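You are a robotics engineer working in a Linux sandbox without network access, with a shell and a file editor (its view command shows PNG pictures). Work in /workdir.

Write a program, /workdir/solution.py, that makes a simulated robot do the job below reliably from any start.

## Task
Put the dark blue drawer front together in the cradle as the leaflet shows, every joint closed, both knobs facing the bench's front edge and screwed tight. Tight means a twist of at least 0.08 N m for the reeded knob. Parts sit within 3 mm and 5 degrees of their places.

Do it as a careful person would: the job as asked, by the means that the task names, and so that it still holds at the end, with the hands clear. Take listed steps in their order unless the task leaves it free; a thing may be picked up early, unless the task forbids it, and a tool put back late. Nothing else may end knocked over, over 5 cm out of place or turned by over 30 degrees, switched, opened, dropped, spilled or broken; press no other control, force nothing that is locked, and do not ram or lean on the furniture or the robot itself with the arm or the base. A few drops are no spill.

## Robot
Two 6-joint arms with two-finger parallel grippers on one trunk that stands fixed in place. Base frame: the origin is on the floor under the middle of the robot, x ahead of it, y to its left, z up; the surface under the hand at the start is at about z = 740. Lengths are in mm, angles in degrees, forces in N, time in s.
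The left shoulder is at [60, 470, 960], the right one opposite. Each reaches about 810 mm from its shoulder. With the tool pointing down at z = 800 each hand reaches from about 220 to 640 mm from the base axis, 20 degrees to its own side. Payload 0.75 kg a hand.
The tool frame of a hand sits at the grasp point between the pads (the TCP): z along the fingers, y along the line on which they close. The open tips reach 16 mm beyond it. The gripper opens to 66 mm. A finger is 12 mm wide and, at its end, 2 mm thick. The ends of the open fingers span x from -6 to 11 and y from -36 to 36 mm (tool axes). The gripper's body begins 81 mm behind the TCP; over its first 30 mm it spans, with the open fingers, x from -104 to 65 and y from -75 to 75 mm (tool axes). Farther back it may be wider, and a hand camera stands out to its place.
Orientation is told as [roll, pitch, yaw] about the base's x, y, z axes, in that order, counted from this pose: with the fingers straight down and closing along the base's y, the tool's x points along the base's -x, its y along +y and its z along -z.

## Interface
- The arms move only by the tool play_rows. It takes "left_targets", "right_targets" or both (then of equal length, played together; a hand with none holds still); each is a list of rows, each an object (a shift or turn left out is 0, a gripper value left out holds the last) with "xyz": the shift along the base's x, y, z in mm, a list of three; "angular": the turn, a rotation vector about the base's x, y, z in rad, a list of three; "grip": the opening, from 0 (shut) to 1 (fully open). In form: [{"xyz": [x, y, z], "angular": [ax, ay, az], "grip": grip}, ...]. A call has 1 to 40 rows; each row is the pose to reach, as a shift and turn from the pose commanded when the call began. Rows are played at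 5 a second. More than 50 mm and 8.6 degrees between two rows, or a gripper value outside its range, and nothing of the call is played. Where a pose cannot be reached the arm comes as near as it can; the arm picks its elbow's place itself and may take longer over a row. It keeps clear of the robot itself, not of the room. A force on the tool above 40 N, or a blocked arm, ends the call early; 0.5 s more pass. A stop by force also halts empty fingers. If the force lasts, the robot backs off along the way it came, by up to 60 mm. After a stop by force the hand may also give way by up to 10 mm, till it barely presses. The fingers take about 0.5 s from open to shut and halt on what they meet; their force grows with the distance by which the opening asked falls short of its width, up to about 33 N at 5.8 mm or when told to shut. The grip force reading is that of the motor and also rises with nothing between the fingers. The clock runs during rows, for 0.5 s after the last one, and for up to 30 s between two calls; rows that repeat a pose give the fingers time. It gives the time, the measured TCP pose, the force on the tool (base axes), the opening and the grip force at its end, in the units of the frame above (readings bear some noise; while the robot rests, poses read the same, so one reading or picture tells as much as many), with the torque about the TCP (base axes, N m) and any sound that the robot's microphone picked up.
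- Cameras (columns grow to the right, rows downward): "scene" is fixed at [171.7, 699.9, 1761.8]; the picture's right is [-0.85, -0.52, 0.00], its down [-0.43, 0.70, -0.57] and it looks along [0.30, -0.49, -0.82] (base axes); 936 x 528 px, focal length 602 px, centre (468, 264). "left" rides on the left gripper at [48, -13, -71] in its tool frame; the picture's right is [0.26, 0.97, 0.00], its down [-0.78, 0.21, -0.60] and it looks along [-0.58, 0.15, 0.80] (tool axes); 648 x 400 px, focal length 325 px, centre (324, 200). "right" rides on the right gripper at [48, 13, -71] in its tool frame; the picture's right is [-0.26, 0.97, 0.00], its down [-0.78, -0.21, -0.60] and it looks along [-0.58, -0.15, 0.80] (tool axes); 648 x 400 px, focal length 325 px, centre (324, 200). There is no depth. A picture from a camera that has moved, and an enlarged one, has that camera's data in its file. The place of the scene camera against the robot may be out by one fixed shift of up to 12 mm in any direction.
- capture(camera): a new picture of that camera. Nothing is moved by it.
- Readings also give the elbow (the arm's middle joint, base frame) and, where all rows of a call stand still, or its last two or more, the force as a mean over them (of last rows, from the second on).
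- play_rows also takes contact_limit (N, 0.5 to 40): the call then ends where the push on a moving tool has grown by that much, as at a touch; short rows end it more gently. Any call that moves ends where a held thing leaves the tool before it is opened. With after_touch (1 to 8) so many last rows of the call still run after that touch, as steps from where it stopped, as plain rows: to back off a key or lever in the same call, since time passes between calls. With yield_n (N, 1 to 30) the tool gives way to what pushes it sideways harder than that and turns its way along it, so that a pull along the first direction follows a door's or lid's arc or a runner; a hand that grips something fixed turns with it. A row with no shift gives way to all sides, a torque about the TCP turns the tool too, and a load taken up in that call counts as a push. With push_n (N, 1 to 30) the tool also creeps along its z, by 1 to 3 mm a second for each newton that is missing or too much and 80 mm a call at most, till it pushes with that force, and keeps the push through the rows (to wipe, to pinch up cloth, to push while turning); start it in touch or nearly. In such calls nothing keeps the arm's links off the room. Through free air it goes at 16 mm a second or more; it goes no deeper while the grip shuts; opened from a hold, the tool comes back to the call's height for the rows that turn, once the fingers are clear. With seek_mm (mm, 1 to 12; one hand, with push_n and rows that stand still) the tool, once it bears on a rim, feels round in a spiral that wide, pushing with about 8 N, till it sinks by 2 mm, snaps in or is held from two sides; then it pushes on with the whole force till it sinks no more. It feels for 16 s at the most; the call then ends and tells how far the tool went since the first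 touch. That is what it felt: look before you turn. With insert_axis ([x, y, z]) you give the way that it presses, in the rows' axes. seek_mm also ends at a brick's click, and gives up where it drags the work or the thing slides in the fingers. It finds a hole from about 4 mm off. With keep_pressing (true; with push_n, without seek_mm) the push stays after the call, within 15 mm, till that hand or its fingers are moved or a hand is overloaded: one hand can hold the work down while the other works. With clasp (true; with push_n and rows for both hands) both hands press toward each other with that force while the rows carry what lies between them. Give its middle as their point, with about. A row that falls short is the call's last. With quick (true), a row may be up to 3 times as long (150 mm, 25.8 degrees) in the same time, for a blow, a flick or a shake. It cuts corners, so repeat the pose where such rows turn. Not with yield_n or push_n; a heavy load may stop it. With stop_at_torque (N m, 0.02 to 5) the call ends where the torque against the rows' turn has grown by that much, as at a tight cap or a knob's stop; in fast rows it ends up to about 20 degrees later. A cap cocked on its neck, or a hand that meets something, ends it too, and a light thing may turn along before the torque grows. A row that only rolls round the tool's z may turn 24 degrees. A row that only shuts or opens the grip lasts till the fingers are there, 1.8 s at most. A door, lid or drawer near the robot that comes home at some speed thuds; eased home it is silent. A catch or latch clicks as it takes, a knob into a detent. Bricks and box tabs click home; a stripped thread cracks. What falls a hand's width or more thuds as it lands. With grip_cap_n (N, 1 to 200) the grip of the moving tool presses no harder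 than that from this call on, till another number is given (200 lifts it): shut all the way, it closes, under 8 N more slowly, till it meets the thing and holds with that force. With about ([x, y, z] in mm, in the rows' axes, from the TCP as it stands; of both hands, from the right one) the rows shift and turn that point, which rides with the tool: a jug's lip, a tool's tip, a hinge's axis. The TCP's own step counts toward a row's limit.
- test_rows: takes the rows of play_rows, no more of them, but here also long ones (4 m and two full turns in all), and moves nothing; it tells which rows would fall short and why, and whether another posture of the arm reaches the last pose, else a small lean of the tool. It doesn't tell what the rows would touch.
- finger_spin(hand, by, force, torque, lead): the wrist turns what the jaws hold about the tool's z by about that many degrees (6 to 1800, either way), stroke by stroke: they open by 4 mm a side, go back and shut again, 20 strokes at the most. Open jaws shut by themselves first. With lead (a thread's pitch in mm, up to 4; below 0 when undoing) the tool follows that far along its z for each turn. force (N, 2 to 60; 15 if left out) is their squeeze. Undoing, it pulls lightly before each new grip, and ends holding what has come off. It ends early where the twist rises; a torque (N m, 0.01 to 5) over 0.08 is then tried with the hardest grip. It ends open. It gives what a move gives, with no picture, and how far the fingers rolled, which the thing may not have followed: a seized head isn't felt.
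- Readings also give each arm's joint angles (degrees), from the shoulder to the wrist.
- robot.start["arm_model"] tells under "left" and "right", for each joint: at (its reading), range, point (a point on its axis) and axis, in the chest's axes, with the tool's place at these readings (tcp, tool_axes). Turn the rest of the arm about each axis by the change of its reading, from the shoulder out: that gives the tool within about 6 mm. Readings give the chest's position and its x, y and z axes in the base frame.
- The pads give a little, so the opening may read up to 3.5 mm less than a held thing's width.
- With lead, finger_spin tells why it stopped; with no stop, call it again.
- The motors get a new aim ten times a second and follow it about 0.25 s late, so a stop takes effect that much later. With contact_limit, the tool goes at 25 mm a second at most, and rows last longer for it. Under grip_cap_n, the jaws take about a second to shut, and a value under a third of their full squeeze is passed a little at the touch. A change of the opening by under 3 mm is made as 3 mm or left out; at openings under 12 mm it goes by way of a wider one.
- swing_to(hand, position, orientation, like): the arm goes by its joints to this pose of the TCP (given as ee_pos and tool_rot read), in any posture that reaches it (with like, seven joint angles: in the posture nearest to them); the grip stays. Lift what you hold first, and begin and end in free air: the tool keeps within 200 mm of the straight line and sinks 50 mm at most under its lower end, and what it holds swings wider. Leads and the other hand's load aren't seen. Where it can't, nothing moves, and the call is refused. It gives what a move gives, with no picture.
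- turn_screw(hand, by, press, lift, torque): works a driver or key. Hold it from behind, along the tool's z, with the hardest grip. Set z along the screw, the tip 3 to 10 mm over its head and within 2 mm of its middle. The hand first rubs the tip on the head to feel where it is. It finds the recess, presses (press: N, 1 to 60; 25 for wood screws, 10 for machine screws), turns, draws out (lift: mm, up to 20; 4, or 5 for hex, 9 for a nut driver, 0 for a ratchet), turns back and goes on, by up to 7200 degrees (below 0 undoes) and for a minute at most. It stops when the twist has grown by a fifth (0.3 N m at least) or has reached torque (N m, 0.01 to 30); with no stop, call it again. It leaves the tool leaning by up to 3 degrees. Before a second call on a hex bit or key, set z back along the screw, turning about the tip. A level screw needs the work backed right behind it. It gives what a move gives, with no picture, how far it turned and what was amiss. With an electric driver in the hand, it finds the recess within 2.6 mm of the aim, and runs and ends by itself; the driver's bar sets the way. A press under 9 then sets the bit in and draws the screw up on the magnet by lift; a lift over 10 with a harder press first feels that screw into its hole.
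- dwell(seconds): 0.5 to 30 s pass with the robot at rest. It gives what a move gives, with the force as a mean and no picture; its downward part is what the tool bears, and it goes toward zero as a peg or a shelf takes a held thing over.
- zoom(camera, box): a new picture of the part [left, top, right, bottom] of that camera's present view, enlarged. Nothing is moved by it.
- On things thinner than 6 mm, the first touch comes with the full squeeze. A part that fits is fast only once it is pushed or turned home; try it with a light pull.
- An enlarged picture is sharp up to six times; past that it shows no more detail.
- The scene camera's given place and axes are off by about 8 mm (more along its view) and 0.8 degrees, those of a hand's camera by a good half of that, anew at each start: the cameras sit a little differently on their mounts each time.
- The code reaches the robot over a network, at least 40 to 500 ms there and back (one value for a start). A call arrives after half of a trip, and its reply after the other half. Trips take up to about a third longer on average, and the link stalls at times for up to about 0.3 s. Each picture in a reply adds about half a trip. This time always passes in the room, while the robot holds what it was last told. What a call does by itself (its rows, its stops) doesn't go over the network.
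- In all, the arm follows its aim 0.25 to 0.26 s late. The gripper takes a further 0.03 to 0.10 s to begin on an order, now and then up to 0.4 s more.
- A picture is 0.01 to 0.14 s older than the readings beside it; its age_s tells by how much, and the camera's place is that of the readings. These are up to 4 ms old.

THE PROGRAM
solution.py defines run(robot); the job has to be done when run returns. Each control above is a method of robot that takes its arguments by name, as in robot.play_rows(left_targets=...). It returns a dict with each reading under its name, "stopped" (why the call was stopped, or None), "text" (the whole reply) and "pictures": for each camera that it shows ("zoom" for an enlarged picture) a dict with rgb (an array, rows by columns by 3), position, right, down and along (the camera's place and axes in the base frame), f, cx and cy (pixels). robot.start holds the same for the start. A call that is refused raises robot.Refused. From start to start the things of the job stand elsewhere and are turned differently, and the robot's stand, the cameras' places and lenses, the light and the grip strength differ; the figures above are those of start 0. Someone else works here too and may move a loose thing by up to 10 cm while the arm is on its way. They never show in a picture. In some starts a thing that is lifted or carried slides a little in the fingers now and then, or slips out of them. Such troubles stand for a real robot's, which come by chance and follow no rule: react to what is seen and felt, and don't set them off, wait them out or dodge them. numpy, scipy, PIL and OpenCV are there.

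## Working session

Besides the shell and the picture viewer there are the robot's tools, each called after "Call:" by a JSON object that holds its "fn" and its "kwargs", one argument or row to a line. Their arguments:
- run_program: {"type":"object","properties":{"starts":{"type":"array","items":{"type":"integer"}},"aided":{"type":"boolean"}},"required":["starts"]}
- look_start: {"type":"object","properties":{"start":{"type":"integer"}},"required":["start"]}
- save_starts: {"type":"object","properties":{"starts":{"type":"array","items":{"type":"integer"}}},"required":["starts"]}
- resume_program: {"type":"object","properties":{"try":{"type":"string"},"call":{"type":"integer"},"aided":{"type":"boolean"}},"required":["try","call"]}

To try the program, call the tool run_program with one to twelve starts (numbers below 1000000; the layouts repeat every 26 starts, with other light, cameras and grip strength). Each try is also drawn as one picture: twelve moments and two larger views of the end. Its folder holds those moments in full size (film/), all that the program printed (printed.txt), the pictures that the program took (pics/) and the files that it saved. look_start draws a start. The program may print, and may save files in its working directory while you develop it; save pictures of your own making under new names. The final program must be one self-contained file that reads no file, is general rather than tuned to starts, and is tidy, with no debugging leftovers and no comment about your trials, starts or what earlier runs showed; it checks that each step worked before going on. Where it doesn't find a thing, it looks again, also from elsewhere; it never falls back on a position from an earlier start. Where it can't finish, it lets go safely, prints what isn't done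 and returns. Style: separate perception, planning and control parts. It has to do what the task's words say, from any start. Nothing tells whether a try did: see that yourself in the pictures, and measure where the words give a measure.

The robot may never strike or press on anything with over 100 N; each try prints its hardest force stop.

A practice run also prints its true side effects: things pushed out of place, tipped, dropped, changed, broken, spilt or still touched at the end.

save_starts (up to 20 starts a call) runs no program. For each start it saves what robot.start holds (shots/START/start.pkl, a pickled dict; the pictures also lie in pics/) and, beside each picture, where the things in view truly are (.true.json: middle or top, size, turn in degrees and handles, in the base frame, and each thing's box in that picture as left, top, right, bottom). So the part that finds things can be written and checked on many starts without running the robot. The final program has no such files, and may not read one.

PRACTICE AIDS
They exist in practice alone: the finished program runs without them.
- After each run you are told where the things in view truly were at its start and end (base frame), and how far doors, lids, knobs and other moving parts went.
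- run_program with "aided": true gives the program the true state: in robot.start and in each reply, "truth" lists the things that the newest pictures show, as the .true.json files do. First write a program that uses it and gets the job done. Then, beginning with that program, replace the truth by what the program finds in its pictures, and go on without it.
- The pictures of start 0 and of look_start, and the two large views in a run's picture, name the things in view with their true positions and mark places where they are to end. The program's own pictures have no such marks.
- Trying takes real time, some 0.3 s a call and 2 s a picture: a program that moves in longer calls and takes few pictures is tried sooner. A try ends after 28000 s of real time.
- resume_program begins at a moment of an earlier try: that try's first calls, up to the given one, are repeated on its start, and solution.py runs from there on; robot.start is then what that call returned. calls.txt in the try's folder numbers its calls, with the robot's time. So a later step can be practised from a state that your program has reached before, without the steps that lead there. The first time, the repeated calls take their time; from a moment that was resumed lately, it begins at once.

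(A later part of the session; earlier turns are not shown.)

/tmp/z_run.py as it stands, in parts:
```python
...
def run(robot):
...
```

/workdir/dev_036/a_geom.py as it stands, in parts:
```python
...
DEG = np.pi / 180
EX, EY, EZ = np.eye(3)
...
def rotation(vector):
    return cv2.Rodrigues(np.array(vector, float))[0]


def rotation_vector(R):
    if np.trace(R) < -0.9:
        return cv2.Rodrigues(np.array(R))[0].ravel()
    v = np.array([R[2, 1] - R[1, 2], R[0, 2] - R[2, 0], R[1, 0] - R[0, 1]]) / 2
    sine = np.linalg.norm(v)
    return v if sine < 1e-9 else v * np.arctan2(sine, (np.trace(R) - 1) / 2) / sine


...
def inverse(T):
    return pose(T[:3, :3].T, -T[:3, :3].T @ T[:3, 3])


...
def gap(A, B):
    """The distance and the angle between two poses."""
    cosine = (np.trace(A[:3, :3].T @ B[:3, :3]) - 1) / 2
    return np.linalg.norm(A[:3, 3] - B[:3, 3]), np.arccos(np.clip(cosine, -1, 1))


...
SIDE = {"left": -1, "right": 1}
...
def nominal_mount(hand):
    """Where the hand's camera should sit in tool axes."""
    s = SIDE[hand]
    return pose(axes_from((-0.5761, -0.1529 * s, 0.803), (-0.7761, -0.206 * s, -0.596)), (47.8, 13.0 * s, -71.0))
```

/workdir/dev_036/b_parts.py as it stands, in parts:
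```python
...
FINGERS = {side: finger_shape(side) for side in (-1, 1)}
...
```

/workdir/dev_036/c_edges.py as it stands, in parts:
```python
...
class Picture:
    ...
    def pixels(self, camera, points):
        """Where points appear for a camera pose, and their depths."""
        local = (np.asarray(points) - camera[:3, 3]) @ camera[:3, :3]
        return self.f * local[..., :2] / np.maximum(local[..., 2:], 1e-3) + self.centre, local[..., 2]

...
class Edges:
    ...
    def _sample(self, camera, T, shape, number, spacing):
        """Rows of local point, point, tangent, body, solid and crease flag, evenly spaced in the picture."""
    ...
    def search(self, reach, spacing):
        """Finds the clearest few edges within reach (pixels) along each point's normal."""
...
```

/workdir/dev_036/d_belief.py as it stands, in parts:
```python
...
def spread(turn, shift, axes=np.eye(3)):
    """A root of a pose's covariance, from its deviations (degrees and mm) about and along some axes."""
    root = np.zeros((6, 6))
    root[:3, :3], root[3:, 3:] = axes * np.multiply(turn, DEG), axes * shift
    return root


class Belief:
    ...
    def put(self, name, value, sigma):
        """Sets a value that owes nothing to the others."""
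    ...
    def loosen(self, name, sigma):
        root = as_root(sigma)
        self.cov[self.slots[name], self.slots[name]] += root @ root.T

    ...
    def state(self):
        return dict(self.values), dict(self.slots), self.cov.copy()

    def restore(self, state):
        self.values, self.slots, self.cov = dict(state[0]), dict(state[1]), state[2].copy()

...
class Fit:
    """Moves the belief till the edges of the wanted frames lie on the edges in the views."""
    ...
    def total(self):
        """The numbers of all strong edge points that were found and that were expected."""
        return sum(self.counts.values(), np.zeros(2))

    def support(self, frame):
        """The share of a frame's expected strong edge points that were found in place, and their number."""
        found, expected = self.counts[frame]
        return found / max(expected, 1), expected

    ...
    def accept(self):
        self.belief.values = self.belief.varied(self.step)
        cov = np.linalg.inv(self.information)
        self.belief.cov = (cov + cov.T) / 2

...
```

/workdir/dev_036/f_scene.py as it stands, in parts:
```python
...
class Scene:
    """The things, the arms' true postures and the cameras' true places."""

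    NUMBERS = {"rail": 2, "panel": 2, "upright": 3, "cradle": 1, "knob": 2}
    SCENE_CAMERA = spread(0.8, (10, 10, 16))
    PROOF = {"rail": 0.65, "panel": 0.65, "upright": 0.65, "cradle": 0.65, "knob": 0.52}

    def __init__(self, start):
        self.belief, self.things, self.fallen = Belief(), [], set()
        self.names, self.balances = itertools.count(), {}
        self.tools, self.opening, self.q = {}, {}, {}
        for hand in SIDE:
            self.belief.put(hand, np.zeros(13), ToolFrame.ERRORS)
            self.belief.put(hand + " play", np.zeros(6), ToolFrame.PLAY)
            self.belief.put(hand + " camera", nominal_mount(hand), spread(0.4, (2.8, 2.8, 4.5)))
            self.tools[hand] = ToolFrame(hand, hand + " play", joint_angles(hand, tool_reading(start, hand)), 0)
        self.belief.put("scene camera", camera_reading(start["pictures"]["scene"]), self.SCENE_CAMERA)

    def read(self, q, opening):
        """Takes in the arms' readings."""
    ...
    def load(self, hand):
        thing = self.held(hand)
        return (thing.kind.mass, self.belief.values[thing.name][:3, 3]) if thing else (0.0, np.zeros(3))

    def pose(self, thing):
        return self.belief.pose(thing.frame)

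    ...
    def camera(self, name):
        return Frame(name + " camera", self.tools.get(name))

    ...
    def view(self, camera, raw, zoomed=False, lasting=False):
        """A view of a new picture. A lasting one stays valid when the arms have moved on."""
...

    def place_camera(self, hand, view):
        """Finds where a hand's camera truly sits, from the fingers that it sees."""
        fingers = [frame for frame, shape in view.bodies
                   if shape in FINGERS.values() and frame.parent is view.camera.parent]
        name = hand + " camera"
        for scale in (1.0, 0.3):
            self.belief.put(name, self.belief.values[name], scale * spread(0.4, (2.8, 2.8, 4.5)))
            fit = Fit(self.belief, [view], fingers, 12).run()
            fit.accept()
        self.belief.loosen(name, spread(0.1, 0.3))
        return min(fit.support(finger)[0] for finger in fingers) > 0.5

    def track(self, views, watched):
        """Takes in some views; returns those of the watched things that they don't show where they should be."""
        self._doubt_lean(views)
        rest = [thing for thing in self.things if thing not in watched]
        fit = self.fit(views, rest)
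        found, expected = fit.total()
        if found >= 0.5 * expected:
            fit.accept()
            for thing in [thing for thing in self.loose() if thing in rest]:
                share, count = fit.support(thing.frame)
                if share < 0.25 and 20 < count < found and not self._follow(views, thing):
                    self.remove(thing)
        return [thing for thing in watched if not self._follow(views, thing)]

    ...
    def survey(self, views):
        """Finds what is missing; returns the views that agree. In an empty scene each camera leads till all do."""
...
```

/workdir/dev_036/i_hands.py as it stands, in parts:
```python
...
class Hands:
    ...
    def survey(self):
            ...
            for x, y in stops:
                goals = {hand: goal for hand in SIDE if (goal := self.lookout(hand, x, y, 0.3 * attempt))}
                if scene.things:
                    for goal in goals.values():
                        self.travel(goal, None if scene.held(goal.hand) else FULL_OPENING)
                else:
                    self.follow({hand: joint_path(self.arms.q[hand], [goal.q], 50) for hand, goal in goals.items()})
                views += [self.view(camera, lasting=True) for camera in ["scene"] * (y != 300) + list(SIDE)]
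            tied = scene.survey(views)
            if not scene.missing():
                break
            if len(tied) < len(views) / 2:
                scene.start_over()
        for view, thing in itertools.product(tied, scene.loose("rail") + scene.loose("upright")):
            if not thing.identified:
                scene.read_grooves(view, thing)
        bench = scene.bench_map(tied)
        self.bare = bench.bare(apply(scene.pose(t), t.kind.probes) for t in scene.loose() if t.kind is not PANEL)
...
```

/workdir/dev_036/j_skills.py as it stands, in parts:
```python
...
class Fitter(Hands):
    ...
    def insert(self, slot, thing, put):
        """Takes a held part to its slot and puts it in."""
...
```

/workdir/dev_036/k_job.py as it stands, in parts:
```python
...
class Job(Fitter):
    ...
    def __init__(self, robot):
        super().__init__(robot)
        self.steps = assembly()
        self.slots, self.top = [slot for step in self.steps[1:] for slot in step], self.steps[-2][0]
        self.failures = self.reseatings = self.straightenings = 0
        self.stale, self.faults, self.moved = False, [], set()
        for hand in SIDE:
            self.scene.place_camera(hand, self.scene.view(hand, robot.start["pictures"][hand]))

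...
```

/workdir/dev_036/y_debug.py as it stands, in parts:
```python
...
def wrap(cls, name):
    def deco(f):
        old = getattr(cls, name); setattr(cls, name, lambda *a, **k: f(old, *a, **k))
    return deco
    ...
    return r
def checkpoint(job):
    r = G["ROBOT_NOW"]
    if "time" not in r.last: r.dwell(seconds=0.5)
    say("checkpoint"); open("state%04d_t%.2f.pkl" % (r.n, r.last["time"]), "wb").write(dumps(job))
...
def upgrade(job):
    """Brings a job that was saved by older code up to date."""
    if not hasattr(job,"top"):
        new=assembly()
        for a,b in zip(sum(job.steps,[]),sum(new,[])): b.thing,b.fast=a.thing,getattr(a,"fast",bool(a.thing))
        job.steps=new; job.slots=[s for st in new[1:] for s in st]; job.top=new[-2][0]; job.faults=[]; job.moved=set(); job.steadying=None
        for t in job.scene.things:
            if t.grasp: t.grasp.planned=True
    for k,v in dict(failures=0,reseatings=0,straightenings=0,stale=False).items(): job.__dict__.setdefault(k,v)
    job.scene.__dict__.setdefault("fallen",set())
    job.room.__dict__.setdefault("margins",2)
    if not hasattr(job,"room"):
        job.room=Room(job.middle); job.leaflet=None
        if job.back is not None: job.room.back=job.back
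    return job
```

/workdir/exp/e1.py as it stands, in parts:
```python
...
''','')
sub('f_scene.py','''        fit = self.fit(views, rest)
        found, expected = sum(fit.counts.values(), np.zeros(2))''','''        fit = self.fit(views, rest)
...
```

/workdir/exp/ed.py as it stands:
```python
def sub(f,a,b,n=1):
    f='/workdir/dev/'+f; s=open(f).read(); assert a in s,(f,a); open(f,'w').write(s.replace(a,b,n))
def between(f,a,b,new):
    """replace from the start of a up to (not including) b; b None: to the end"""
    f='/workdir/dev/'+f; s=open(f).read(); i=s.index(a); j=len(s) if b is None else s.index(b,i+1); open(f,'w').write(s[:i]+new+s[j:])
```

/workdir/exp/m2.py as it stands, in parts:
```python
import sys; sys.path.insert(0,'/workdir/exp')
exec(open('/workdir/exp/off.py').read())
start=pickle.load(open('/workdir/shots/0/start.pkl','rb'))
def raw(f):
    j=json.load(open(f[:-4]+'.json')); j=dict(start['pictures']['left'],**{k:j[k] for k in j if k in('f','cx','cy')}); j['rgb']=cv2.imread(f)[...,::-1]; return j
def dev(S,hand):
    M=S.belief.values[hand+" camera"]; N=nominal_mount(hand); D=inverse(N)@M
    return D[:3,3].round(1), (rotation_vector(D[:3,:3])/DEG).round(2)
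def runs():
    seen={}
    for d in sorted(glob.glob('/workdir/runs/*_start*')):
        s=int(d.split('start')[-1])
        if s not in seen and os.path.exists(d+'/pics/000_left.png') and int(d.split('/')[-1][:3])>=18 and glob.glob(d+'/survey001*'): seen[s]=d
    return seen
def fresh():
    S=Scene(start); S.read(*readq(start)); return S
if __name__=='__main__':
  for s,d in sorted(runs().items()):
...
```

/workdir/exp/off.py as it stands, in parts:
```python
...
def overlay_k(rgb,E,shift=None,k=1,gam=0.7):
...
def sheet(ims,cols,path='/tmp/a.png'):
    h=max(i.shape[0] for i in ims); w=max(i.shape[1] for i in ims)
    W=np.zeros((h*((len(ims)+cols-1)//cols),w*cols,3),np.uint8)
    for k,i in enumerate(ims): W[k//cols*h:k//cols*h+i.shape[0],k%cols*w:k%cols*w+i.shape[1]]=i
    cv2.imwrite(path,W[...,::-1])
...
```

```bash
cd /workdir && python3 - <<'EOF'
import sys; sys.path.insert(0,'/workdir/exp')
from ed import *
between('f_scene.py','    def place_camera(self, hand, view):','    def track(self, views, watched):','''    def place_camera(self, view):
        """Finds where a hand's camera truly sits, from the fingers that it sees, unless that is known well enough."""
        tool, name = view.camera.parent, view.camera.name
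        fingers = [frame for frame, shape in view.bodies if shape in FINGERS.values() and frame.parent is tool]
        for guess in (0, 11 * EZ, -11 * EZ, 7 * EX, -7 * EX, 7 * EY, -7 * EY):
            if not tool or self.mount_proof[name] > 0.7:
                return
            before = self.belief.state()
            self.belief.values[name] = nominal_mount(tool.hand) @ pose(None, guess)
            for scale in (1.0, 0.3):
                self.belief.put(name, self.belief.values[name], scale * self.HAND_CAMERA)
                fit = Fit(self.belief, [view], fingers, 12).run()
                fit.accept()
            self.belief.loosen(name, spread(0.1, 0.3))
            proof = min(fit.support(finger)[0] for finger in fingers)
            if proof <= self.mount_proof[name]:
                self.belief.restore(before)
            self.mount_proof[name] = max(self.mount_proof[name], proof)

''')
EOF
cat exp/ed.py; grep -n "place_camera" -A3 dev/f_scene.py | head; grep -n "def track" -B3 dev/f_scene.py
```

```text
def sub(f,a,b,n=1):
    f='/workdir/dev/'+f; s=open(f).read(); assert a in s,(f,a); open(f,'w').write(s.replace(a,b,n))
def between(f,a,b,new):
    """replace from the start of a up to (not including) b; b None: to the end"""
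    f='/workdir/dev/'+f; s=open(f).read(); i=s.index(a); j=len(s) if b is None else s.index(b,i+1); open(f,'w').write(s[:i]+new+s[j:])
203:    def place_camera(self, view):
204-        """Finds where a hand's camera truly sits, from the fingers that it sees, unless that is known well enough."""
205-        tool, name = view.camera.parent, view.camera.name
206-        fingers = [frame for frame, shape in view.bodies if shape in FINGERS.values() and frame.parent is tool]
219-                self.belief.restore(before)
220-            self.mount_proof[name] = max(self.mount_proof[name], proof)
221-
222:    def track(self, views, watched):
```

```bash
cd /workdir && python3 - <<'EOF'
import sys; sys.path.insert(0,'/workdir/exp')
from ed import *
sub('f_scene.py','''    SCENE_CAMERA = spread(0.8, (10, 10, 16))
''','''    SCENE_CAMERA, HAND_CAMERA = spread(0.8, (10, 10, 16)), spread(0.4, (2.8, 2.8, 4.5))
''')
sub('f_scene.py','''        self.names, self.balances = itertools.count(), {}
''','''        self.names, self.balances, self.mount_proof = itertools.count(), {}, dict.fromkeys(SIDE, 0.0)
''')
sub('f_scene.py','nominal_mount(hand), spread(0.4, (2.8, 2.8, 4.5)))','nominal_mount(hand), self.HAND_CAMERA)')
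between('f_scene.py','    def place_camera(self, view):','    def track(self, views, watched):','''    def place_camera(self, view):
        """Finds where a hand's camera truly sits, from the fingers that it sees, unless that is known well enough."""
        tool, name = view.camera.parent, view.camera.name
        fingers = [frame for frame, shape in view.bodies if shape in FINGERS.values() and frame.parent is tool]
        for guess in (0, 11 * EZ, -11 * EZ, 7 * EX, -7 * EX, 7 * EY, -7 * EY):
            if not fingers or self.mount_proof[tool.hand] > 0.7:
                return
            before = self.belief.state()
            self.belief.values[name] = nominal_mount(tool.hand) @ pose(None, guess)
            for scale in (1.0, 0.3):
                self.belief.put(name, self.belief.values[name], scale * self.HAND_CAMERA)
                fit = Fit(self.belief, [view], fingers, 12).run()
                fit.accept()
            self.belief.loosen(name, spread(0.1, 0.3))
            proof = min(fit.support(finger)[0] for finger in fingers)
            if proof > self.mount_proof[tool.hand]:
                self.mount_proof[tool.hand] = proof
            else:
                self.belief.restore(before)

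''')
sub('k_job.py','''self.scene.place_camera(hand, self.scene.view(hand, robot.start["pictures"][hand]))''','''self.scene.place_camera(self.scene.view(hand, robot.start["pictures"][hand]))''')
sub('i_hands.py','''            tied = scene.survey(views)
''','''            for view in [] if scene.things else views:
                scene.place_camera(view)
            tied = scene.survey(views)
''')
sub('y_debug.py','''    job.room.__dict__.setdefault("margins",2)''','''    job.room.__dict__.setdefault("margins",2); job.scene.__dict__.setdefault("mount_proof",dict.fromkeys(SIDE,1.0))''')
EOF
cat > exp/m3.py <<'EOF'
import sys; sys.path.insert(0,'/workdir/exp')
exec(open('/workdir/exp/m2.py').read().split("if __name__")[0])
rng=np.random.default_rng(int(sys.argv[1])); nm=nominal_mount
for s,d in sorted(runs().items())[int(sys.argv[1])::2]:
    for hand in SIDE:
        fs=sorted(glob.glob(d+f'/pics/0[01]?_{hand}.png'))[:4]
        nominal_mount=nm
        S=fresh(); t0=time.process_time(); S.place_camera(S.view(hand,raw(fs[0]))); M=S.belief.values[hand+" camera"]; o=[]
        base=(dev(S,hand)[0],"%.2f %.1fs"%(S.mount_proof[hand],time.process_time()-t0))
        for k in range(2):
            off=rng.normal(size=3)*np.array([2.6,2.6,5.2])*2
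            N=M@pose(rotation(rng.normal(size=3)*0.4*DEG),-off); nominal_mount=lambda h:N
            S=fresh(); n=0; t0=time.process_time()
            for f in fs:
                n+=S.mount_proof[hand]<=0.7; S.place_camera(S.view(hand,raw(f)))
            e=gap(M,S.belief.values[hand+" camera"])[0]
            o.append("%s %s n%d e%.1f p%.2f %.1fs"%("BAD" if e>1.5 else "",off.round(0),n,e,S.mount_proof[hand],time.process_time()-t0))
        print(s,hand,*base,*o,flush=True)
EOF
(python3 exp/m3.py 0 > /tmp/m3a.txt & python3 exp/m3.py 1 > /tmp/m3b.txt; wait); cat /tmp/m3a.txt /tmp/m3b.txt > /tmp/m3.txt; wc -l /tmp/m3.txt; grep -E "BAD|n[234]" /tmp/m3.txt; grep "^235" /tmp/m3.txt
```

```text
192 /tmp/m3.txt
32 right [ 0.8 -1.9 -0.1] 0.96 0.1s BAD [-12.  -1. -13.] n1 e9.1 p0.86 0.1s  [ 2.  5. -1.] n1 e0.0 p0.96 0.1s
52 left [ -1.6   1.  -11. ] 0.97 0.1s BAD [  2.  -2. -20.] n1 e8.7 p0.88 0.1s  [-2.  0. -9.] n1 e0.0 p0.97 0.2s
54 right [-1.4 -1.1 -3.9] 0.86 0.1s BAD [-1. -5.  6.] n1 e8.3 p0.88 0.1s  [-2.  7.  4.] n1 e0.1 p0.86 0.1s
75 left [-4.4 -5.9  3. ] 0.98 0.1s  [-0.  4. -6.] n1 e0.0 p0.98 0.1s BAD [14.  5. -8.] n1 e7.9 p0.88 0.4s
87 right [ -3.8   0.5 -10.8] 0.91 0.1s BAD [  9.   3. -16.] n1 e9.9 p0.88 0.1s  [ 8. -0. -4.] n1 e0.1 p0.91 0.1s
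94 right [-2.4  2.3  6.4] 1.00 0.1s  [ 8. -6.  4.] n1 e0.2 p1.00 0.1s BAD [ -7.  11. -14.] n1 e14.8 p0.89 0.2s
119 right [ 5.   0.6 -5. ] 0.94 0.1s BAD [ 10.  10. -18.] n1 e7.8 p0.91 0.3s  [-4. -1.  8.] n1 e0.0 p0.94 0.1s
156 right [ -1.6  -3.  -11.4] 0.91 0.1s BAD [ -5.   3. -16.] n1 e9.4 p0.93 0.1s  [  3.  -0. -11.] n1 e0.1 p0.91 0.1s
183 right [-0.1  1.5 -2.8] 0.82 0.1s  [ -2.   0. -13.] n1 e0.1 p0.82 0.2s BAD [ -6.  -6. -18.] n1 e9.3 p0.82 0.2s
242 left [ 2.8  0.8 -4.8] 0.88 0.1s  [-6. -5.  5.] n1 e0.1 p0.88 0.1s  [-3. -8. 20.] n2 e0.1 p0.83 0.5s
246 right [ 2.   1.5 -2.1] 0.96 0.1s BAD [ 3.  2. 30.] n4 e12.3 p0.36 1.0s  [3. 0. 2.] n1 e0.1 p0.96 0.2s
36 left [ 0.2 -2.  -1.7] 0.97 0.1s BAD [-14. -10.  -2.] n4 e11.4 p0.45 2.1s  [11. -6. -4.] n1 e0.0 p0.97 0.4s
49 right [-0.9 -5.1  1.6] 0.98 0.1s BAD [ 9. -1. -7.] n1 e9.5 p0.86 0.2s  [ 0.  0. -7.] n1 e0.1 p0.98 0.2s
51 left [0.1 3.3 4.1] 0.83 0.1s BAD [  8.  -8. -26.] n4 e7.2 p0.65 2.2s  [-7.  3. -9.] n1 e0.0 p0.83 0.2s
85 left [-0.5  0.4 -1.8] 0.82 0.1s  [-3. -4. -4.] n1 e0.0 p0.82 0.1s BAD [-9.  7. -1.] n1 e9.2 p0.81 0.2s
89 left [ -3.6  -0.2 -10. ] 0.93 0.1s BAD [  3.   8. -24.] n1 e8.1 p0.91 0.3s  [-7. -3.  2.] n1 e0.0 p0.91 0.2s
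100 left [-6.1 -0.5  3. ] 0.95 0.1s BAD [  6.  -5. -24.] n1 e7.7 p0.87 0.4s  [-6.  5.  9.] n1 e0.0 p0.95 0.2s
121 right [-3.  -2.3  4.2] 1.00 0.1s  [4. 1. 8.] n1 e0.0 p1.00 0.1s BAD [-8.  8. 24.] n4 e31.3 p0.15 1.6s
129 right [-0.4 -5.9  1. ] 0.93 0.1s  [-3.  0. -2.] n1 e0.1 p0.93 0.2s BAD [ 2. 10.  7.] n1 e9.2 p0.74 0.2s
158 right [-0.1  0.5 -6.6] 0.94 0.1s BAD [ -6.   0. -32.] n4 e6.3 p0.46 2.2s  [-8. -2. -6.] n1 e0.0 p0.94 0.2s
174 right [ -3.7  -1.9 -11.5] 0.93 0.1s BAD [ 1.  7. -9.] n1 e10.1 p0.93 0.1s  [-6.  5.  5.] n1 e0.1 p0.93 0.1s
179 left [-2.9 -2.9  5.4] 0.86 0.1s  [ -4.  -7. -18.] n1 e0.0 p0.86 0.3s BAD [-18. -10.  -6.] n4 e20.7 p0.16 2.0s
179 right [2.5 0.  4.9] 1.00 0.1s BAD [-12.  11. -11.] n1 e16.0 p0.71 0.2s  [ -3.   1. -12.] n1 e0.0 p1.00 0.2s
206 right [-1.8 -1.3 -3.1] 1.00 0.1s  [ 5.  7. -4.] n1 e0.0 p1.00 0.2s BAD [ 8. -2. 39.] n4 e39.9 p0.00 0.3s
215 left [ 3.4 -1.3 -1. ] 0.93 0.1s BAD [-4. 12.  4.] n1 e10.4 p0.88 0.4s  [11.  1.  1.] n1 e0.2 p0.95 0.1s
231 right [ 3.4  4.4 -2.9] 0.92 0.1s  [-13.  -0.  -4.] n1 e0.0 p0.92 0.4s BAD [ -0.   4. -27.] n1 e21.2 p0.91 0.1s
248 right [ 3.3  2.  -6.6] 0.91 0.1s BAD [ -1.   2. -18.] n1 e8.2 p0.89 0.1s  [ 4. -3. -4.] n1 e0.0 p0.91 0.2s
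235 left [ 2.5  5.  15.4] 1.00 0.2s  [-3. -0. -1.] n1 e0.0 p1.00 0.2s  [-5. -3. 11.] n1 e0.0 p1.00 0.2s
235 right [ 0.4 -0.9 -7.3] 0.83 0.1s  [ -6.   3. -11.] n1 e0.1 p0.83 0.2s  [-4. -0. 12.] n1 e0.1 p0.83 0.2s
```

```bash
cd /workdir && cat dev/c_edges.py && cat > exp/m4.py <<'EOF'
import sys; sys.path.insert(0,'/workdir/exp')
exec(open('/workdir/exp/m2.py').read().split("if __name__")[0])
def minima(hand,f,guesses):
    out=[]
    for g in guesses:
        S=fresh(); v=S.view(hand,raw(f)); name=hand+" camera"
        fingers=[x for x,sh in v.bodies if sh in FINGERS.values() and x.parent is v.camera.parent]
        S.belief.values[name]=nominal_mount(hand)@pose(None,g)
        for scale in (1,.3):
            S.belief.put(name,S.belief.values[name],scale*S.HAND_CAMERA); fit=Fit(S.belief,[v],fingers,12).run(); fit.accept()
        d=dev(S,hand)
        for o in out:
            if np.linalg.norm(o[0][0]-d[0])<1.5: o[1]+=1; break
        else: out.append([d,1,fit,fingers,S,v])
    return out
G_=list(itertools.product((-6,0,6),(-6,0,6),(-11,0,11)))
if __name__=='__main__':
    ims=[]; R=runs()
    for a in sys.argv[1:]:
        s,hand=int(a[:-1]),{'l':'left','r':'right'}[a[-1]]
        f=R[s]+f'/pics/000_{hand}.png'
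        for d,n,fit,fingers,S,v in sorted(minima(hand,f,G_),key=lambda o:-o[2].total()[0])[:2]:
            print(a,*d,n,[fit.counts[x] for x in fingers])
            F=Fit(S.belief,[v],fingers,9); F._sample()
            for e in F.edges: e.search(4,9)
            ims.append(overlay_k(raw(f)['rgb'],F.edges,gam=0.5))
    sheet(ims,2)
EOF
python3 exp/m4.py 54r 174r 49r
```

```text
# ======================================================================================
# Perception: pictures, and the edges that a model should show in them
# ======================================================================================


class Picture:
    """A picture as brightness, warmth (red less blue) and green, in units of the bench's brightness."""

    def __init__(self, raw, balance=None):
        rgb = raw["rgb"].astype(np.float32)
        sparse = rgb[::4, ::4].reshape(-1, 3)
        level = sparse.mean(1)
        if balance is None:
            light = sparse[(level >= np.percentile(level, 75)) & (sparse.max(1) < 252)]
            balance = np.median(light / light.mean(1, keepdims=True), axis=0) if len(light) else np.ones(3)
        self.balance = balance
        mix = np.array([[1 / 3, 1 / 3, 1 / 3], [1, 0, -1], [-0.5, 1, -0.5]]) / balance
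        mix /= max(np.percentile(level, 90), 110)
        self.channels = cv2.GaussianBlur(cv2.transform(rgb, mix.astype(np.float32)), (0, 0), 0.7)
        self.f, self.centre = raw["f"], np.array([raw["cx"], raw["cy"]]) - 0.5
        self.size = np.array(rgb.shape[1::-1])

    def pixels(self, camera, points):
        """Where points appear for a camera pose, and their depths."""
        local = (np.asarray(points) - camera[:3, 3]) @ camera[:3, :3]
        return self.f * local[..., :2] / np.maximum(local[..., 2:], 1e-3) + self.centre, local[..., 2]

    def rays(self, camera, pixels):
        """The lines of sight through pixels, scaled to a depth of 1."""
        flat = (pixels - self.centre) / self.f
        return np.concatenate([flat, np.ones_like(flat[..., :1])], axis=-1) @ camera[:3, :3].T

    def shows(self, pixels, margin=0):
        return np.all((pixels >= margin) & (pixels <= self.size - 1 - margin), axis=-1)

    def read(self, pixels):
        return cv2.remap(self.channels, pixels.astype(np.float32), None, cv2.INTER_LINEAR,
                         borderMode=cv2.BORDER_REPLICATE)


def first_hits(eye, rays, placed):
    """For rays from the eye: the depth, body number, solid number and material of what each meets first."""
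    depth = np.full(len(rays), np.inf)
    body, part, material = np.full((3, len(rays)), -1)
    directions = unit(rays)
    for b, (T, shape) in enumerate(placed):
        origin = (eye - T[:3, 3]) @ T[:3, :3]
        local = None
        for k, solid in enumerate(shape.solids):
            to_centre = T[:3, :3] @ (solid.centre - origin)
            beyond = to_centre @ to_centre - solid.radius ** 2
            near = np.flatnonzero(directions @ to_centre > (np.sqrt(beyond) if beyond > 0 else -np.inf))
            if not len(near):
                continue
            if local is None:
                local = rays @ T[:3, :3]
            slope = solid.planes[:, :3] @ local[near].T
            slope[slope == 0] = 1e-12
            t = -(solid.planes[:, :3] @ origin + solid.planes[:, 3])[:, None] / slope
            enter = np.where(slope < 0, t, -np.inf).max(0)
            hit = (enter < np.where(slope > 0, t, np.inf).min(0)) & (enter > 0) & (enter < depth[near])
            near = near[hit]
            depth[near], body[near], part[near], material[near] = enter[hit], b, k, solid.material
    return depth, body, part, material


class Edges:
    """Points on the visible edges of some bodies in one picture, and what the picture shows across them."""

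    CANDIDATES = 3

    def __init__(self, picture, camera, placed, wanted, spacing):
        self.picture = picture
        rows = np.vstack([np.zeros((0, 12))] + [self._sample(camera, *placed[b], b, spacing) for b in wanted])
        self.local, points, tangents = rows[:, 0:3], rows[:, 3:6], rows[:, 6:9]
        self.body, solid, crease = rows[:, 9].astype(int), rows[:, 10].astype(int), rows[:, 11] > 0
        self.pixels, self.depth = picture.pixels(camera, points)
        along = unit(picture.pixels(camera, points + 0.1 * tangents)[0] - self.pixels)
        self.normal = np.c_[along[:, 1], -along[:, 0]]
        keep = self._classify(camera, placed, points, solid, crease)
        for name in ("local", "body", "pixels", "depth", "normal", "weights", "blur", "firm", "sure"):
            setattr(self, name, getattr(self, name)[keep])

    def _sample(self, camera, T, shape, number, spacing):
        """Rows of local point, point, tangent, body, solid and crease flag, evenly spaced in the picture."""
        picture = self.picture
        relative = inverse(camera) @ T
        sight = unit(inverse(relative)[:3, 3] - (shape.starts + shape.ends) / 2)
        a, b = (sight * shape.normal_a).sum(1), (sight * shape.normal_b).sum(1)
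        shown = np.where((a > b)[:, None], shape.normal_a, shape.normal_b)
        grazing = (np.maximum(a, b) < 0.17) & (np.maximum(a, b) > 0.03)
        mirroring = (np.abs(shown).max(1) > 0.999) & grazing & shape.glossy
        chosen = np.flatnonzero(np.where(shape.is_crease, np.minimum(a, b) > 0.08, (a * b < 0) & ~mirroring))
        flip = np.sign((cross(shape.normal_a + shape.normal_b, shape.ends - shape.starts) * -sight).sum(1))[chosen]
        start, end = shape.starts[chosen], shape.ends[chosen]
        p, q = apply(relative, start), apply(relative, end)
        low, high = -picture.centre / picture.f, (picture.size - 1 - picture.centre) / picture.f
        walls = np.array([[1, 0, -low[0]], [0, 1, -low[1]], [-1, 0, high[0]], [0, -1, high[1]]])
        dp, dq = p @ walls.T, q @ walls.T
        crossing = dp / np.where(dp == dq, 1e-12, dp - dq)
        t0, t1 = np.where(dp < 0, crossing, 0).max(1), np.where(dq < 0, crossing, 1).min(1)
        inside = (t0 < t1) & ~((dp < 0) & (dq < 0)).any(1)
        p, q = p + t0[:, None] * (q - p), p + t1[:, None] * (q - p)
        zp, zq = np.maximum(p[:, 2], 1e-3), np.maximum(q[:, 2], 1e-3)
        length = picture.f * np.linalg.norm(p[:, :2] / zp[:, None] - q[:, :2] / zq[:, None], axis=1)
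        count = np.where(inside, length / spacing + (chosen * 0.618) % 1, 0).astype(int)
        edge = np.repeat(np.arange(len(count)), count)
        s = (np.arange(len(edge)) - np.repeat(np.cumsum(count) - count, count) + 0.5) / count[edge]
        s = s * zp[edge] / (s * zp[edge] + (1 - s) * zq[edge])
        span = (end - start)[edge]
        local = start[edge] + (t0[edge] + s * (t1 - t0)[edge])[:, None] * span
        tangents = unit(span) @ T[:3, :3].T * np.where(flip[edge] < 0, -1, 1)[:, None]
        return np.c_[local, apply(T, local), tangents, np.full(len(edge), number),
                     shape.owner[chosen][edge], shape.is_crease[chosen][edge]]

    def _classify(self, camera, placed, points, solid, crease):
        """Finds what lies on both sides of each point, and from that the change of colour to expect."""
        n = len(points)
        side = np.vstack([self.pixels - 1.5 * self.normal, self.pixels + 3.0 * self.normal])
        depth, body, part, material = first_hits(camera[:3, 3], self.picture.rays(camera, side), placed)
        own = (body == np.tile(self.body, 2)) & (part == np.tile(solid, 2))
        inner, outer, behind = material[:n], material[n:], depth[n:] - self.depth
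        slack = 2 + 8 * self.depth / self.picture.f
        keep = own[:n] & self.picture.shows(self.pixels, 3) & np.where(crease, own[n:], behind > -slack)
        keep &= crease | (inner != outer) | (behind > 5)
        self.weights = CONTRAST[inner, outer]
        self.firm = self.weights.any(1) | (crease & (inner == BRASS))
        keep &= self.firm | np.isin(inner, (PAINT, WOOD))
        self.blur = np.where(self.firm, np.where(inner == BRASS, 0.15, 0.08), np.where(crease, 0.5, 0.3))
        self.blur[(behind < slack) & ~crease] = 0.4
        dim = (outer == ROBOT) | ((outer == WOOD) & (behind < 45)) | ((inner == ROBOT) & (outer == PAINT))
        self.sure = self.firm & ~dim
        return keep

    def strength(self, change, level):
        """How well changes of colour about some levels (a row of each for each point) agree with those expected."""
        light = level[..., :1] + 0.08
        change = change / light
        change[..., 1:] -= change[..., :1] * level[..., 1:] / light
        expected = np.einsum("nkc,nc->nk", change, self.weights)
        return np.where(self.weights.any(1)[:, None], expected, np.hypot(0.6 * change[..., 0], change[..., 1]))

    def agreement(self, shifts, width):
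        """How well all points together lie on edges of some width, for each column of their shifts."""
        places, half = self.pixels[:, None] + shifts, self.normal[:, None] * width
        outer, inner = self.picture.read(places + half), self.picture.read(places - half)
        strength = self.strength(outer - inner, (outer + inner) / 2)
        return np.clip(strength, 0, np.where(self.firm, 0.3, 0.1)[:, None]).sum(0)

    def search(self, reach, spacing):
        """Finds the clearest few edges within reach (pixels) along each point's normal."""
        steps = np.arange(-reach - 4, reach + 5)
        line = self.pixels[:, None] + steps[:, None] * self.normal[:, None]
        along = (self.normal[:, ::-1] * (1, -1))[:, None] * min(spacing / 4, 2.0)
        profile = sum(self.picture.read(line + k * along) for k in (-1, 0, 1)) / 3
        response = self.strength(profile[:, 4:-2] - profile[:, 2:-4], (profile[:, 6:] + profile[:, :-6]) / 2)
        before, here, after = response[:, :-2], response[:, 1:-1], response[:, 2:]
        peak = (here >= before) & (here > after) & (here > 0.04) & self.picture.shows(line[:, 4:-4], 1)
        score = np.where(peak, here, 0)
        best = np.argsort(-score, axis=1)[:, :self.CANDIDATES]
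        fraction = 0.5 * (after - before) / np.maximum(2 * here - before - after, 1e-6)
        self.offsets = np.take_along_axis(steps[4:-4] + np.clip(fraction, -0.5, 0.5), best, 1)
        score = np.take_along_axis(score, best, 1)
        self.scores = np.minimum(score / 0.14, 1) * score / np.maximum(score[:, :1], 1e-6)

    def linearise(self, camera, poses):
        """Each point's shift in the picture since it was sampled, and the twist rates of both its coordinates."""
        points = np.zeros_like(self.local)
        for b in np.unique(self.body):
            points[self.body == b] = apply(poses[b], self.local[self.body == b])
        pixels, depth = self.picture.pixels(camera, points)
        flat = (pixels - self.picture.centre) / self.picture.f
        rate = (camera[:3, :2].T - flat[:, :, None] * camera[:3, 2]) * (self.picture.f / depth)[:, None, None]
        return pixels - self.pixels, np.concatenate([cross(points[:, None], rate), rate], axis=-1)

    def misfit(self, shift, tolerance):
        """The way from each point to its likeliest edge, in pixels, and how far that edge is trusted."""
        ways = self.offsets - (shift * self.normal).sum(1)[:, None]
        trust = self.scores / (1 + (ways / tolerance[:, None]) ** 2) ** 2
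        best = trust.argmax(1)[:, None]
        return np.take_along_axis(ways, best, 1)[:, 0], np.take_along_axis(trust, best, 1)[:, 0]

54r [  2.2   1.1 -10.9] [0.31 0.62 0.36] 12 [array([39., 39.]), array([38., 43.])]
54r [-1.4 -1.1 -3.9] [-0.01  1.47 -0.36] 13 [array([36., 40.]), array([38., 44.])]
174r [ -3.7  -1.9 -11.5] [ 0.71 -0.22  0.18] 14 [array([36., 36.]), array([43., 46.])]
174r [-9.  -3.6 -3.1] [ 0.68  1.49 -0.98] 3 [array([38., 40.]), array([39., 42.])]
49r [-0.9 -5.1  1.6] [ 0.38 -0.24  0.76] 12 [array([39., 39.]), array([44., 45.])]
49r [-6.1 -6.7  9.3] [ 0.32  1.44 -0.44] 1 [array([36., 39.]), array([37., 43.])]
```

View /tmp/a.png

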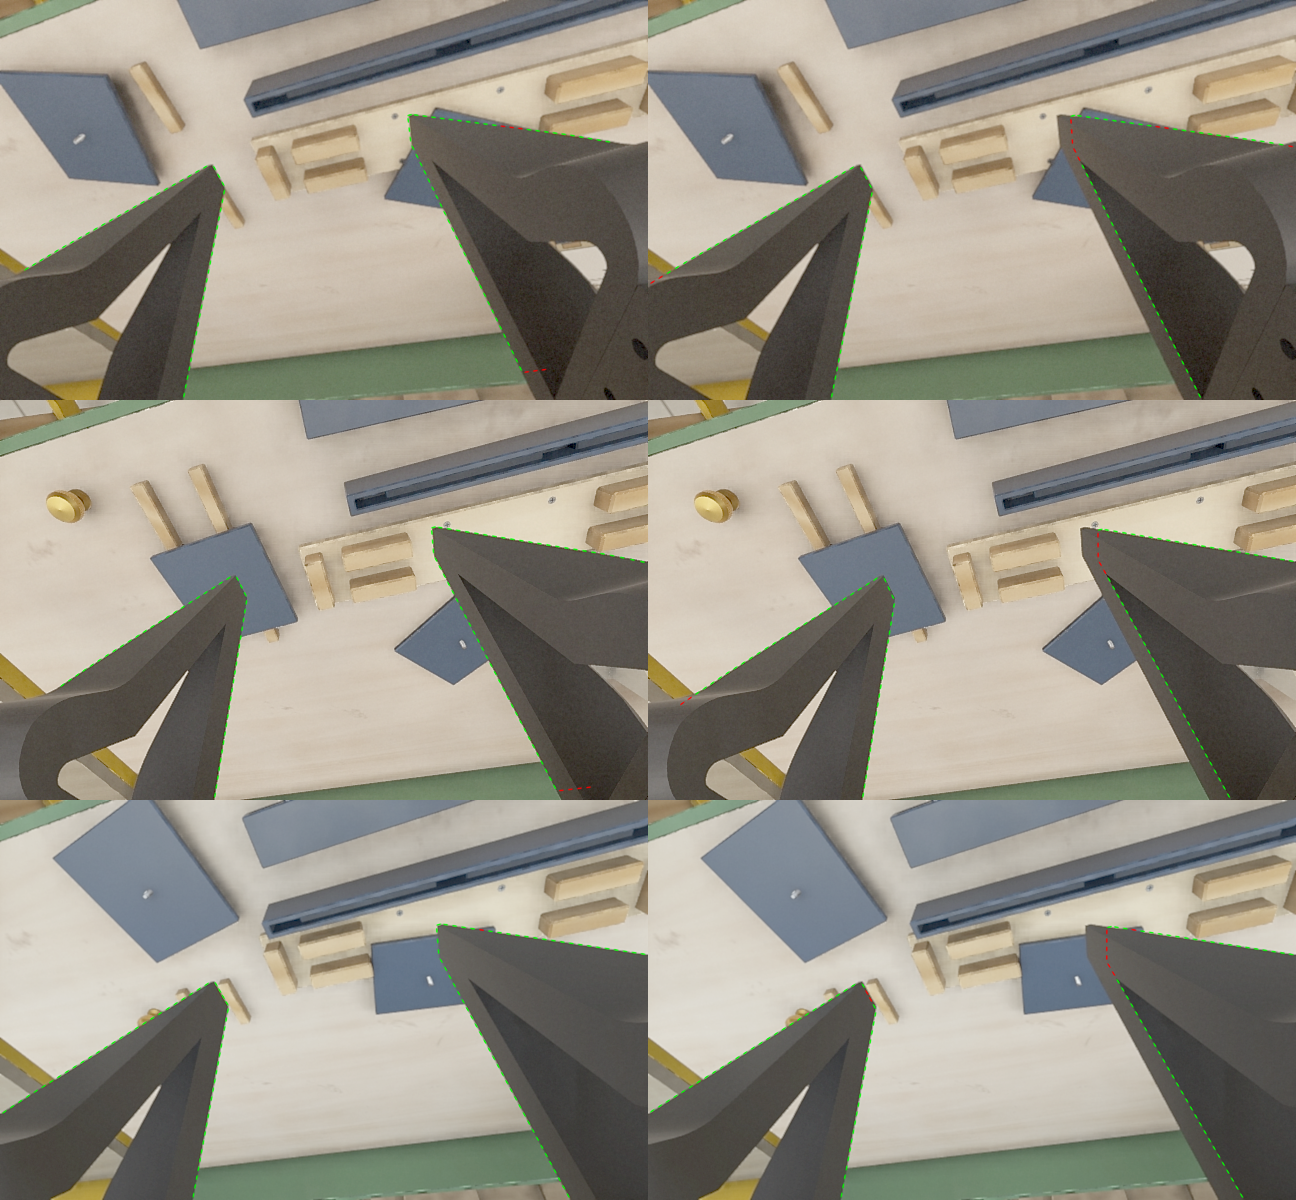

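```bash
cd /workdir && cat > exp/m5.py <<'EOF'
import sys; sys.path.insert(0,'/workdir/exp')
exec(open('/workdir/exp/m2.py').read().split("if __name__")[0])
def step(fit):
    return np.mean(np.concatenate([np.diff([e.picture.read(e.pixels[:,None]+k*e.normal[:,None])[:,0,0] for k in (-3,3)],axis=0)[0] for e in fit.edges]))
def minima(hand,fs,guesses):
    out=[]
    S=fresh(); V=[S.view(hand,raw(f)) for f in fs]; name=hand+" camera"
    fingers=[x for v in V for x,sh in v.bodies if sh in FINGERS.values() and x.parent is v.camera.parent]
    for g in guesses:
        S.belief.values[name]=nominal_mount(hand)@pose(None,g)
        for scale in (1,.3):
            S.belief.put(name,S.belief.values[name],scale*S.HAND_CAMERA); fit=Fit(S.belief,V,fingers,12).run(); fit.accept()
        d=dev(S,hand)
        for o in out:
            if np.linalg.norm(o[0][0]-d[0])<1.5: o[1]+=1; break
        else: out.append([d,1,step(fit),fit.total()[0]/fit.total()[1]])
    return sorted(out,key=lambda o:-o[2])
G_=[(0,0,0)]+[(x,y,z) for z in (-10,10) for x,y in ((0,0),(6,0),(-6,0),(0,6),(0,-6))]
for s,d in sorted(runs().items())[int(sys.argv[1])::2]:
    for hand in SIDE:
        fs=sorted(glob.glob(d+f'/pics/0[01]?_{hand}.png'))[:4]; t0=time.process_time()
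        m=minima(hand,fs[1:],G_)
        print(s,hand,"%.1fs"%(time.process_time()-t0)," | ".join("%s %s n%d step %.3f share %.2f"%(*o[0],o[1],o[2],o[3]) for o in m[:2]),flush=True)
EOF
time (python3 exp/m5.py 0 > /tmp/m5a.txt & python3 exp/m5.py 1 > /tmp/m5b.txt; wait); cat /tmp/m5a.txt /tmp/m5b.txt > /tmp/m5.txt; python3 - <<'EOF'
import re,numpy as np
np.set_printoptions(precision=2,suppress=True,linewidth=200)
old={tuple(l.split()[:2]):np.array(re.findall(r"\[([^\]]*)\]",l)[0].split(),float) for l in open('/tmp/m2.txt')}
R=[];D=[]
for l in open('/tmp/m5.txt'):
    m=re.findall(r"\[([^\]]*)\]",l); a=np.array(m[0].split(),float); b=np.array(m[1].split(),float)
    st=[float(x) for x in re.findall(r"step ([-\d.]+)",l)]+[0]; sh=[float(x) for x in re.findall(r"share ([\d.]+)",l)]; n=int(re.search(r" n(\d+)",l)[1])
    d=np.linalg.norm(a-old[tuple(l.split()[:2])]); R.append(np.r_[a,b,st[0],st[1]/st[0],sh[0],n,d])
    if d>1 or st[1]/st[0]>0.88 or n<3: print("%.1f"%d,l.strip())
R=np.array(R); print(R.mean(0),R.std(0),R.min(0),R.max(0),sep='\n')
EOF
```

```text
8.1 54 right 2.1s [  2.8   0.8 -10.6] [0.14 0.29 0.4 ] n4 step 0.561 share 0.97 | [-1.7 -0.9 -3.9] [ 0.12  1.59 -0.41] n7 step 0.410 share 0.91
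12.8 235 left 2.3s [ 2.5  5.  15.4] [-0.47  0.26  0.37] n4 step 0.603 share 0.97 | [-1.8  8.3  4.9] [-0.26  0.94 -0.22] n1 step 0.366 share 0.58
[-0.16 -0.27 -0.43 -0.09  0.04  0.01  0.55  0.59  0.95  8.12  0.21]
[2.67 2.5  5.28 0.33 0.32 0.31 0.04 0.24 0.03 1.98 1.08]
[ -7.9   -8.   -11.6   -0.95  -0.77  -0.76   0.46   0.     0.88   4.     0.  ]
[ 6.5   5.2  15.4   0.7   0.81  0.84  0.65  0.87  1.   11.   12.81]
real	3m37.731s
user	6m30.010s
sys	0m2.145s
```

```bash
cd /workdir && python3 - <<'EOF'
import sys; sys.path.insert(0,'/workdir/exp')
from ed import *
sub('f_scene.py','''        self.names, self.balances, self.mount_proof = itertools.count(), {}, dict.fromkeys(SIDE, 0.0)
''','''        self.names, self.balances = itertools.count(), {}
''')
between('f_scene.py','    def place_camera(self, view):','    def track(self, views, watched):','''    def place_camera(self, hand, views):
        """Finds where a hand's camera truly sits, from the fingers that it sees; False if they don't fit well.

        A fit may take the rim of a finger's hollow for its outline, so that with the starkest outline counts.
        """
        name, results = hand + " camera", []
        views = [view for view in views if view.camera.name == name]
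        fingers = [frame for view in views for frame, shape in view.bodies
                   if shape in FINGERS.values() and frame.parent is view.camera.parent]
        for aside, ahead in itertools.product((0, 6 * EX, -6 * EX, 6 * EY, -6 * EY), (0, 10 * EZ, -10 * EZ)):
            self.belief.values[name] = nominal_mount(hand) @ pose(None, aside + ahead)
            for scale in (1.0, 0.3):
                self.belief.put(name, self.belief.values[name], scale * self.HAND_CAMERA)
                fit = Fit(self.belief, views, fingers, 12).run()
                fit.accept()
            self.belief.loosen(name, spread(0.1, 0.3))
            results.append((sum(edges.contrast() for edges in fit.edges), fit.total(), self.belief.state()))
        _, (found, expected), state = max(results, key=lambda result: result[0])
        self.belief.restore(state)
        return found > 0.75 * expected

''')
sub('c_edges.py','''    def search(self, reach, spacing):''','''    def contrast(self):
        """How much brighter the picture is outside the edges than inside, on average."""
        return np.diff(self.picture.read(self.pixels[:, None] + [[-3], [3]] * self.normal[:, None])[..., 0]).mean()

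    def search(self, reach, spacing):''')
sub('k_job.py','''        for hand in SIDE:
            self.scene.place_camera(self.scene.view(hand, robot.start["pictures"][hand]))
''','')
sub('i_hands.py','''            for view in [] if scene.things else views:
                scene.place_camera(view)
            tied = scene.survey(views)
''','''            placed = scene.things or all([scene.place_camera(hand, views) for hand in SIDE])
            if not placed and attempt < 2:
                continue
            tied = scene.survey(views)
''')
sub('y_debug.py','''; job.scene.__dict__.setdefault("mount_proof",dict.fromkeys(SIDE,1.0))''','')
sub('y_debug.py','''def checkpoint(job):''','''@wrap(Scene, "place_camera")
def _(old, self, hand, views):
    r = old(self, hand, views); D = inverse(nominal_mount(hand)) @ self.belief.values[hand + " camera"]
    say("MOUNT", hand, r, D[:3, 3], rotation_vector(D[:3, :3]) / DEG); return r
def checkpoint(job):''')
EOF
cat > exp/m6.py <<'EOF'
import sys; sys.path.insert(0,'/workdir/exp')
exec(open('/workdir/exp/m2.py').read().split("if __name__")[0])
say=lambda *a:None
rng=np.random.default_rng(int(sys.argv[1])); nm=nominal_mount
for s,d in sorted(runs().items())[int(sys.argv[1])::2]:
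    S0,V,X=load(sorted(glob.glob(d+'/survey001*'))[0]); st=S0.belief.state()
    for hand in SIDE:
        nominal_mount=nm; S=S0; S.belief.restore(st); old=S.belief.values[hand+" camera"]; t0=time.process_time()
        ok=S.place_camera(hand,V); M=S.belief.values[hand+" camera"]
        base=(ok,dev(S,hand)[0],"d%.1f %.2f %.1fs"%(gap(old,M)[0],gap(old,M)[1]/DEG,time.process_time()-t0))
        off=rng.normal(size=3)*np.array([2.6,2.6,5.2])*2
        N=M@pose(rotation(rng.normal(size=3)*0.4*DEG),-off); nominal_mount=lambda h:N
        ok=S.place_camera(hand,V); e=gap(M,S.belief.values[hand+" camera"])[0]
        print(s,hand,*base,"%s %s %s e%.1f"%("BAD" if e>1.5 else "",ok,off.round(0),e),flush=True)
EOF
time (python3 exp/m6.py 0 > /tmp/m6a.txt 2>&1 & python3 exp/m6.py 1 > /tmp/m6b.txt 2>&1; wait); cat /tmp/m6a.txt /tmp/m6b.txt > /tmp/m6.txt; wc -l /tmp/m6.txt; head -3 /tmp/m6.txt; grep -E "BAD|False| d[1-9]|Error" /tmp/m6.txt
```

```text
Still running in the background as job /tmp/bash_jobs.1000/a96a27532fde (pid 11094).
```

```bash
cat /tmp/bash_jobs.1000/a96a27532fde/stdout /tmp/bash_jobs.1000/a96a27532fde/stderr
```

```text
192 /tmp/m6.txt
32 left True [ 0.5 -2.4 -6.6] d0.2 0.10 2.8s  True [ 1. -1.  7.] e0.3
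32 right True [ 0.7 -1.9 -0.1] d0.1 0.07 2.8s  True [ 7.  5. -7.] e0.0
35 left True [-1.9 -0.3 -4.8] d0.1 0.05 2.8s  True [-12.  -1. -13.] e0.0
54 right True [  2.8   0.8 -10.6] d8.2 1.40 3.1s  True [-1.  8. -5.] e0.0
125 right True [4.9 1.8 7.1] d0.2 0.12 3.0s BAD True [ -1.  -3. -31.] e16.1
235 left True [ 2.5  5.  15.4] d12.8 0.53 3.1s  True [ 6.  2. -0.] e0.3
129 right True [ 0.6 -5.9  1.3] d1.1 0.61 2.9s  True [-1.  3. -9.] e1.0
240 right True [-0.5  3.4 -1.4] d0.1 0.05 3.0s BAD False [-8.  8. 24.] e7.4

real	9m58.204s
user	18m41.655s
sys	0m1.293s
```

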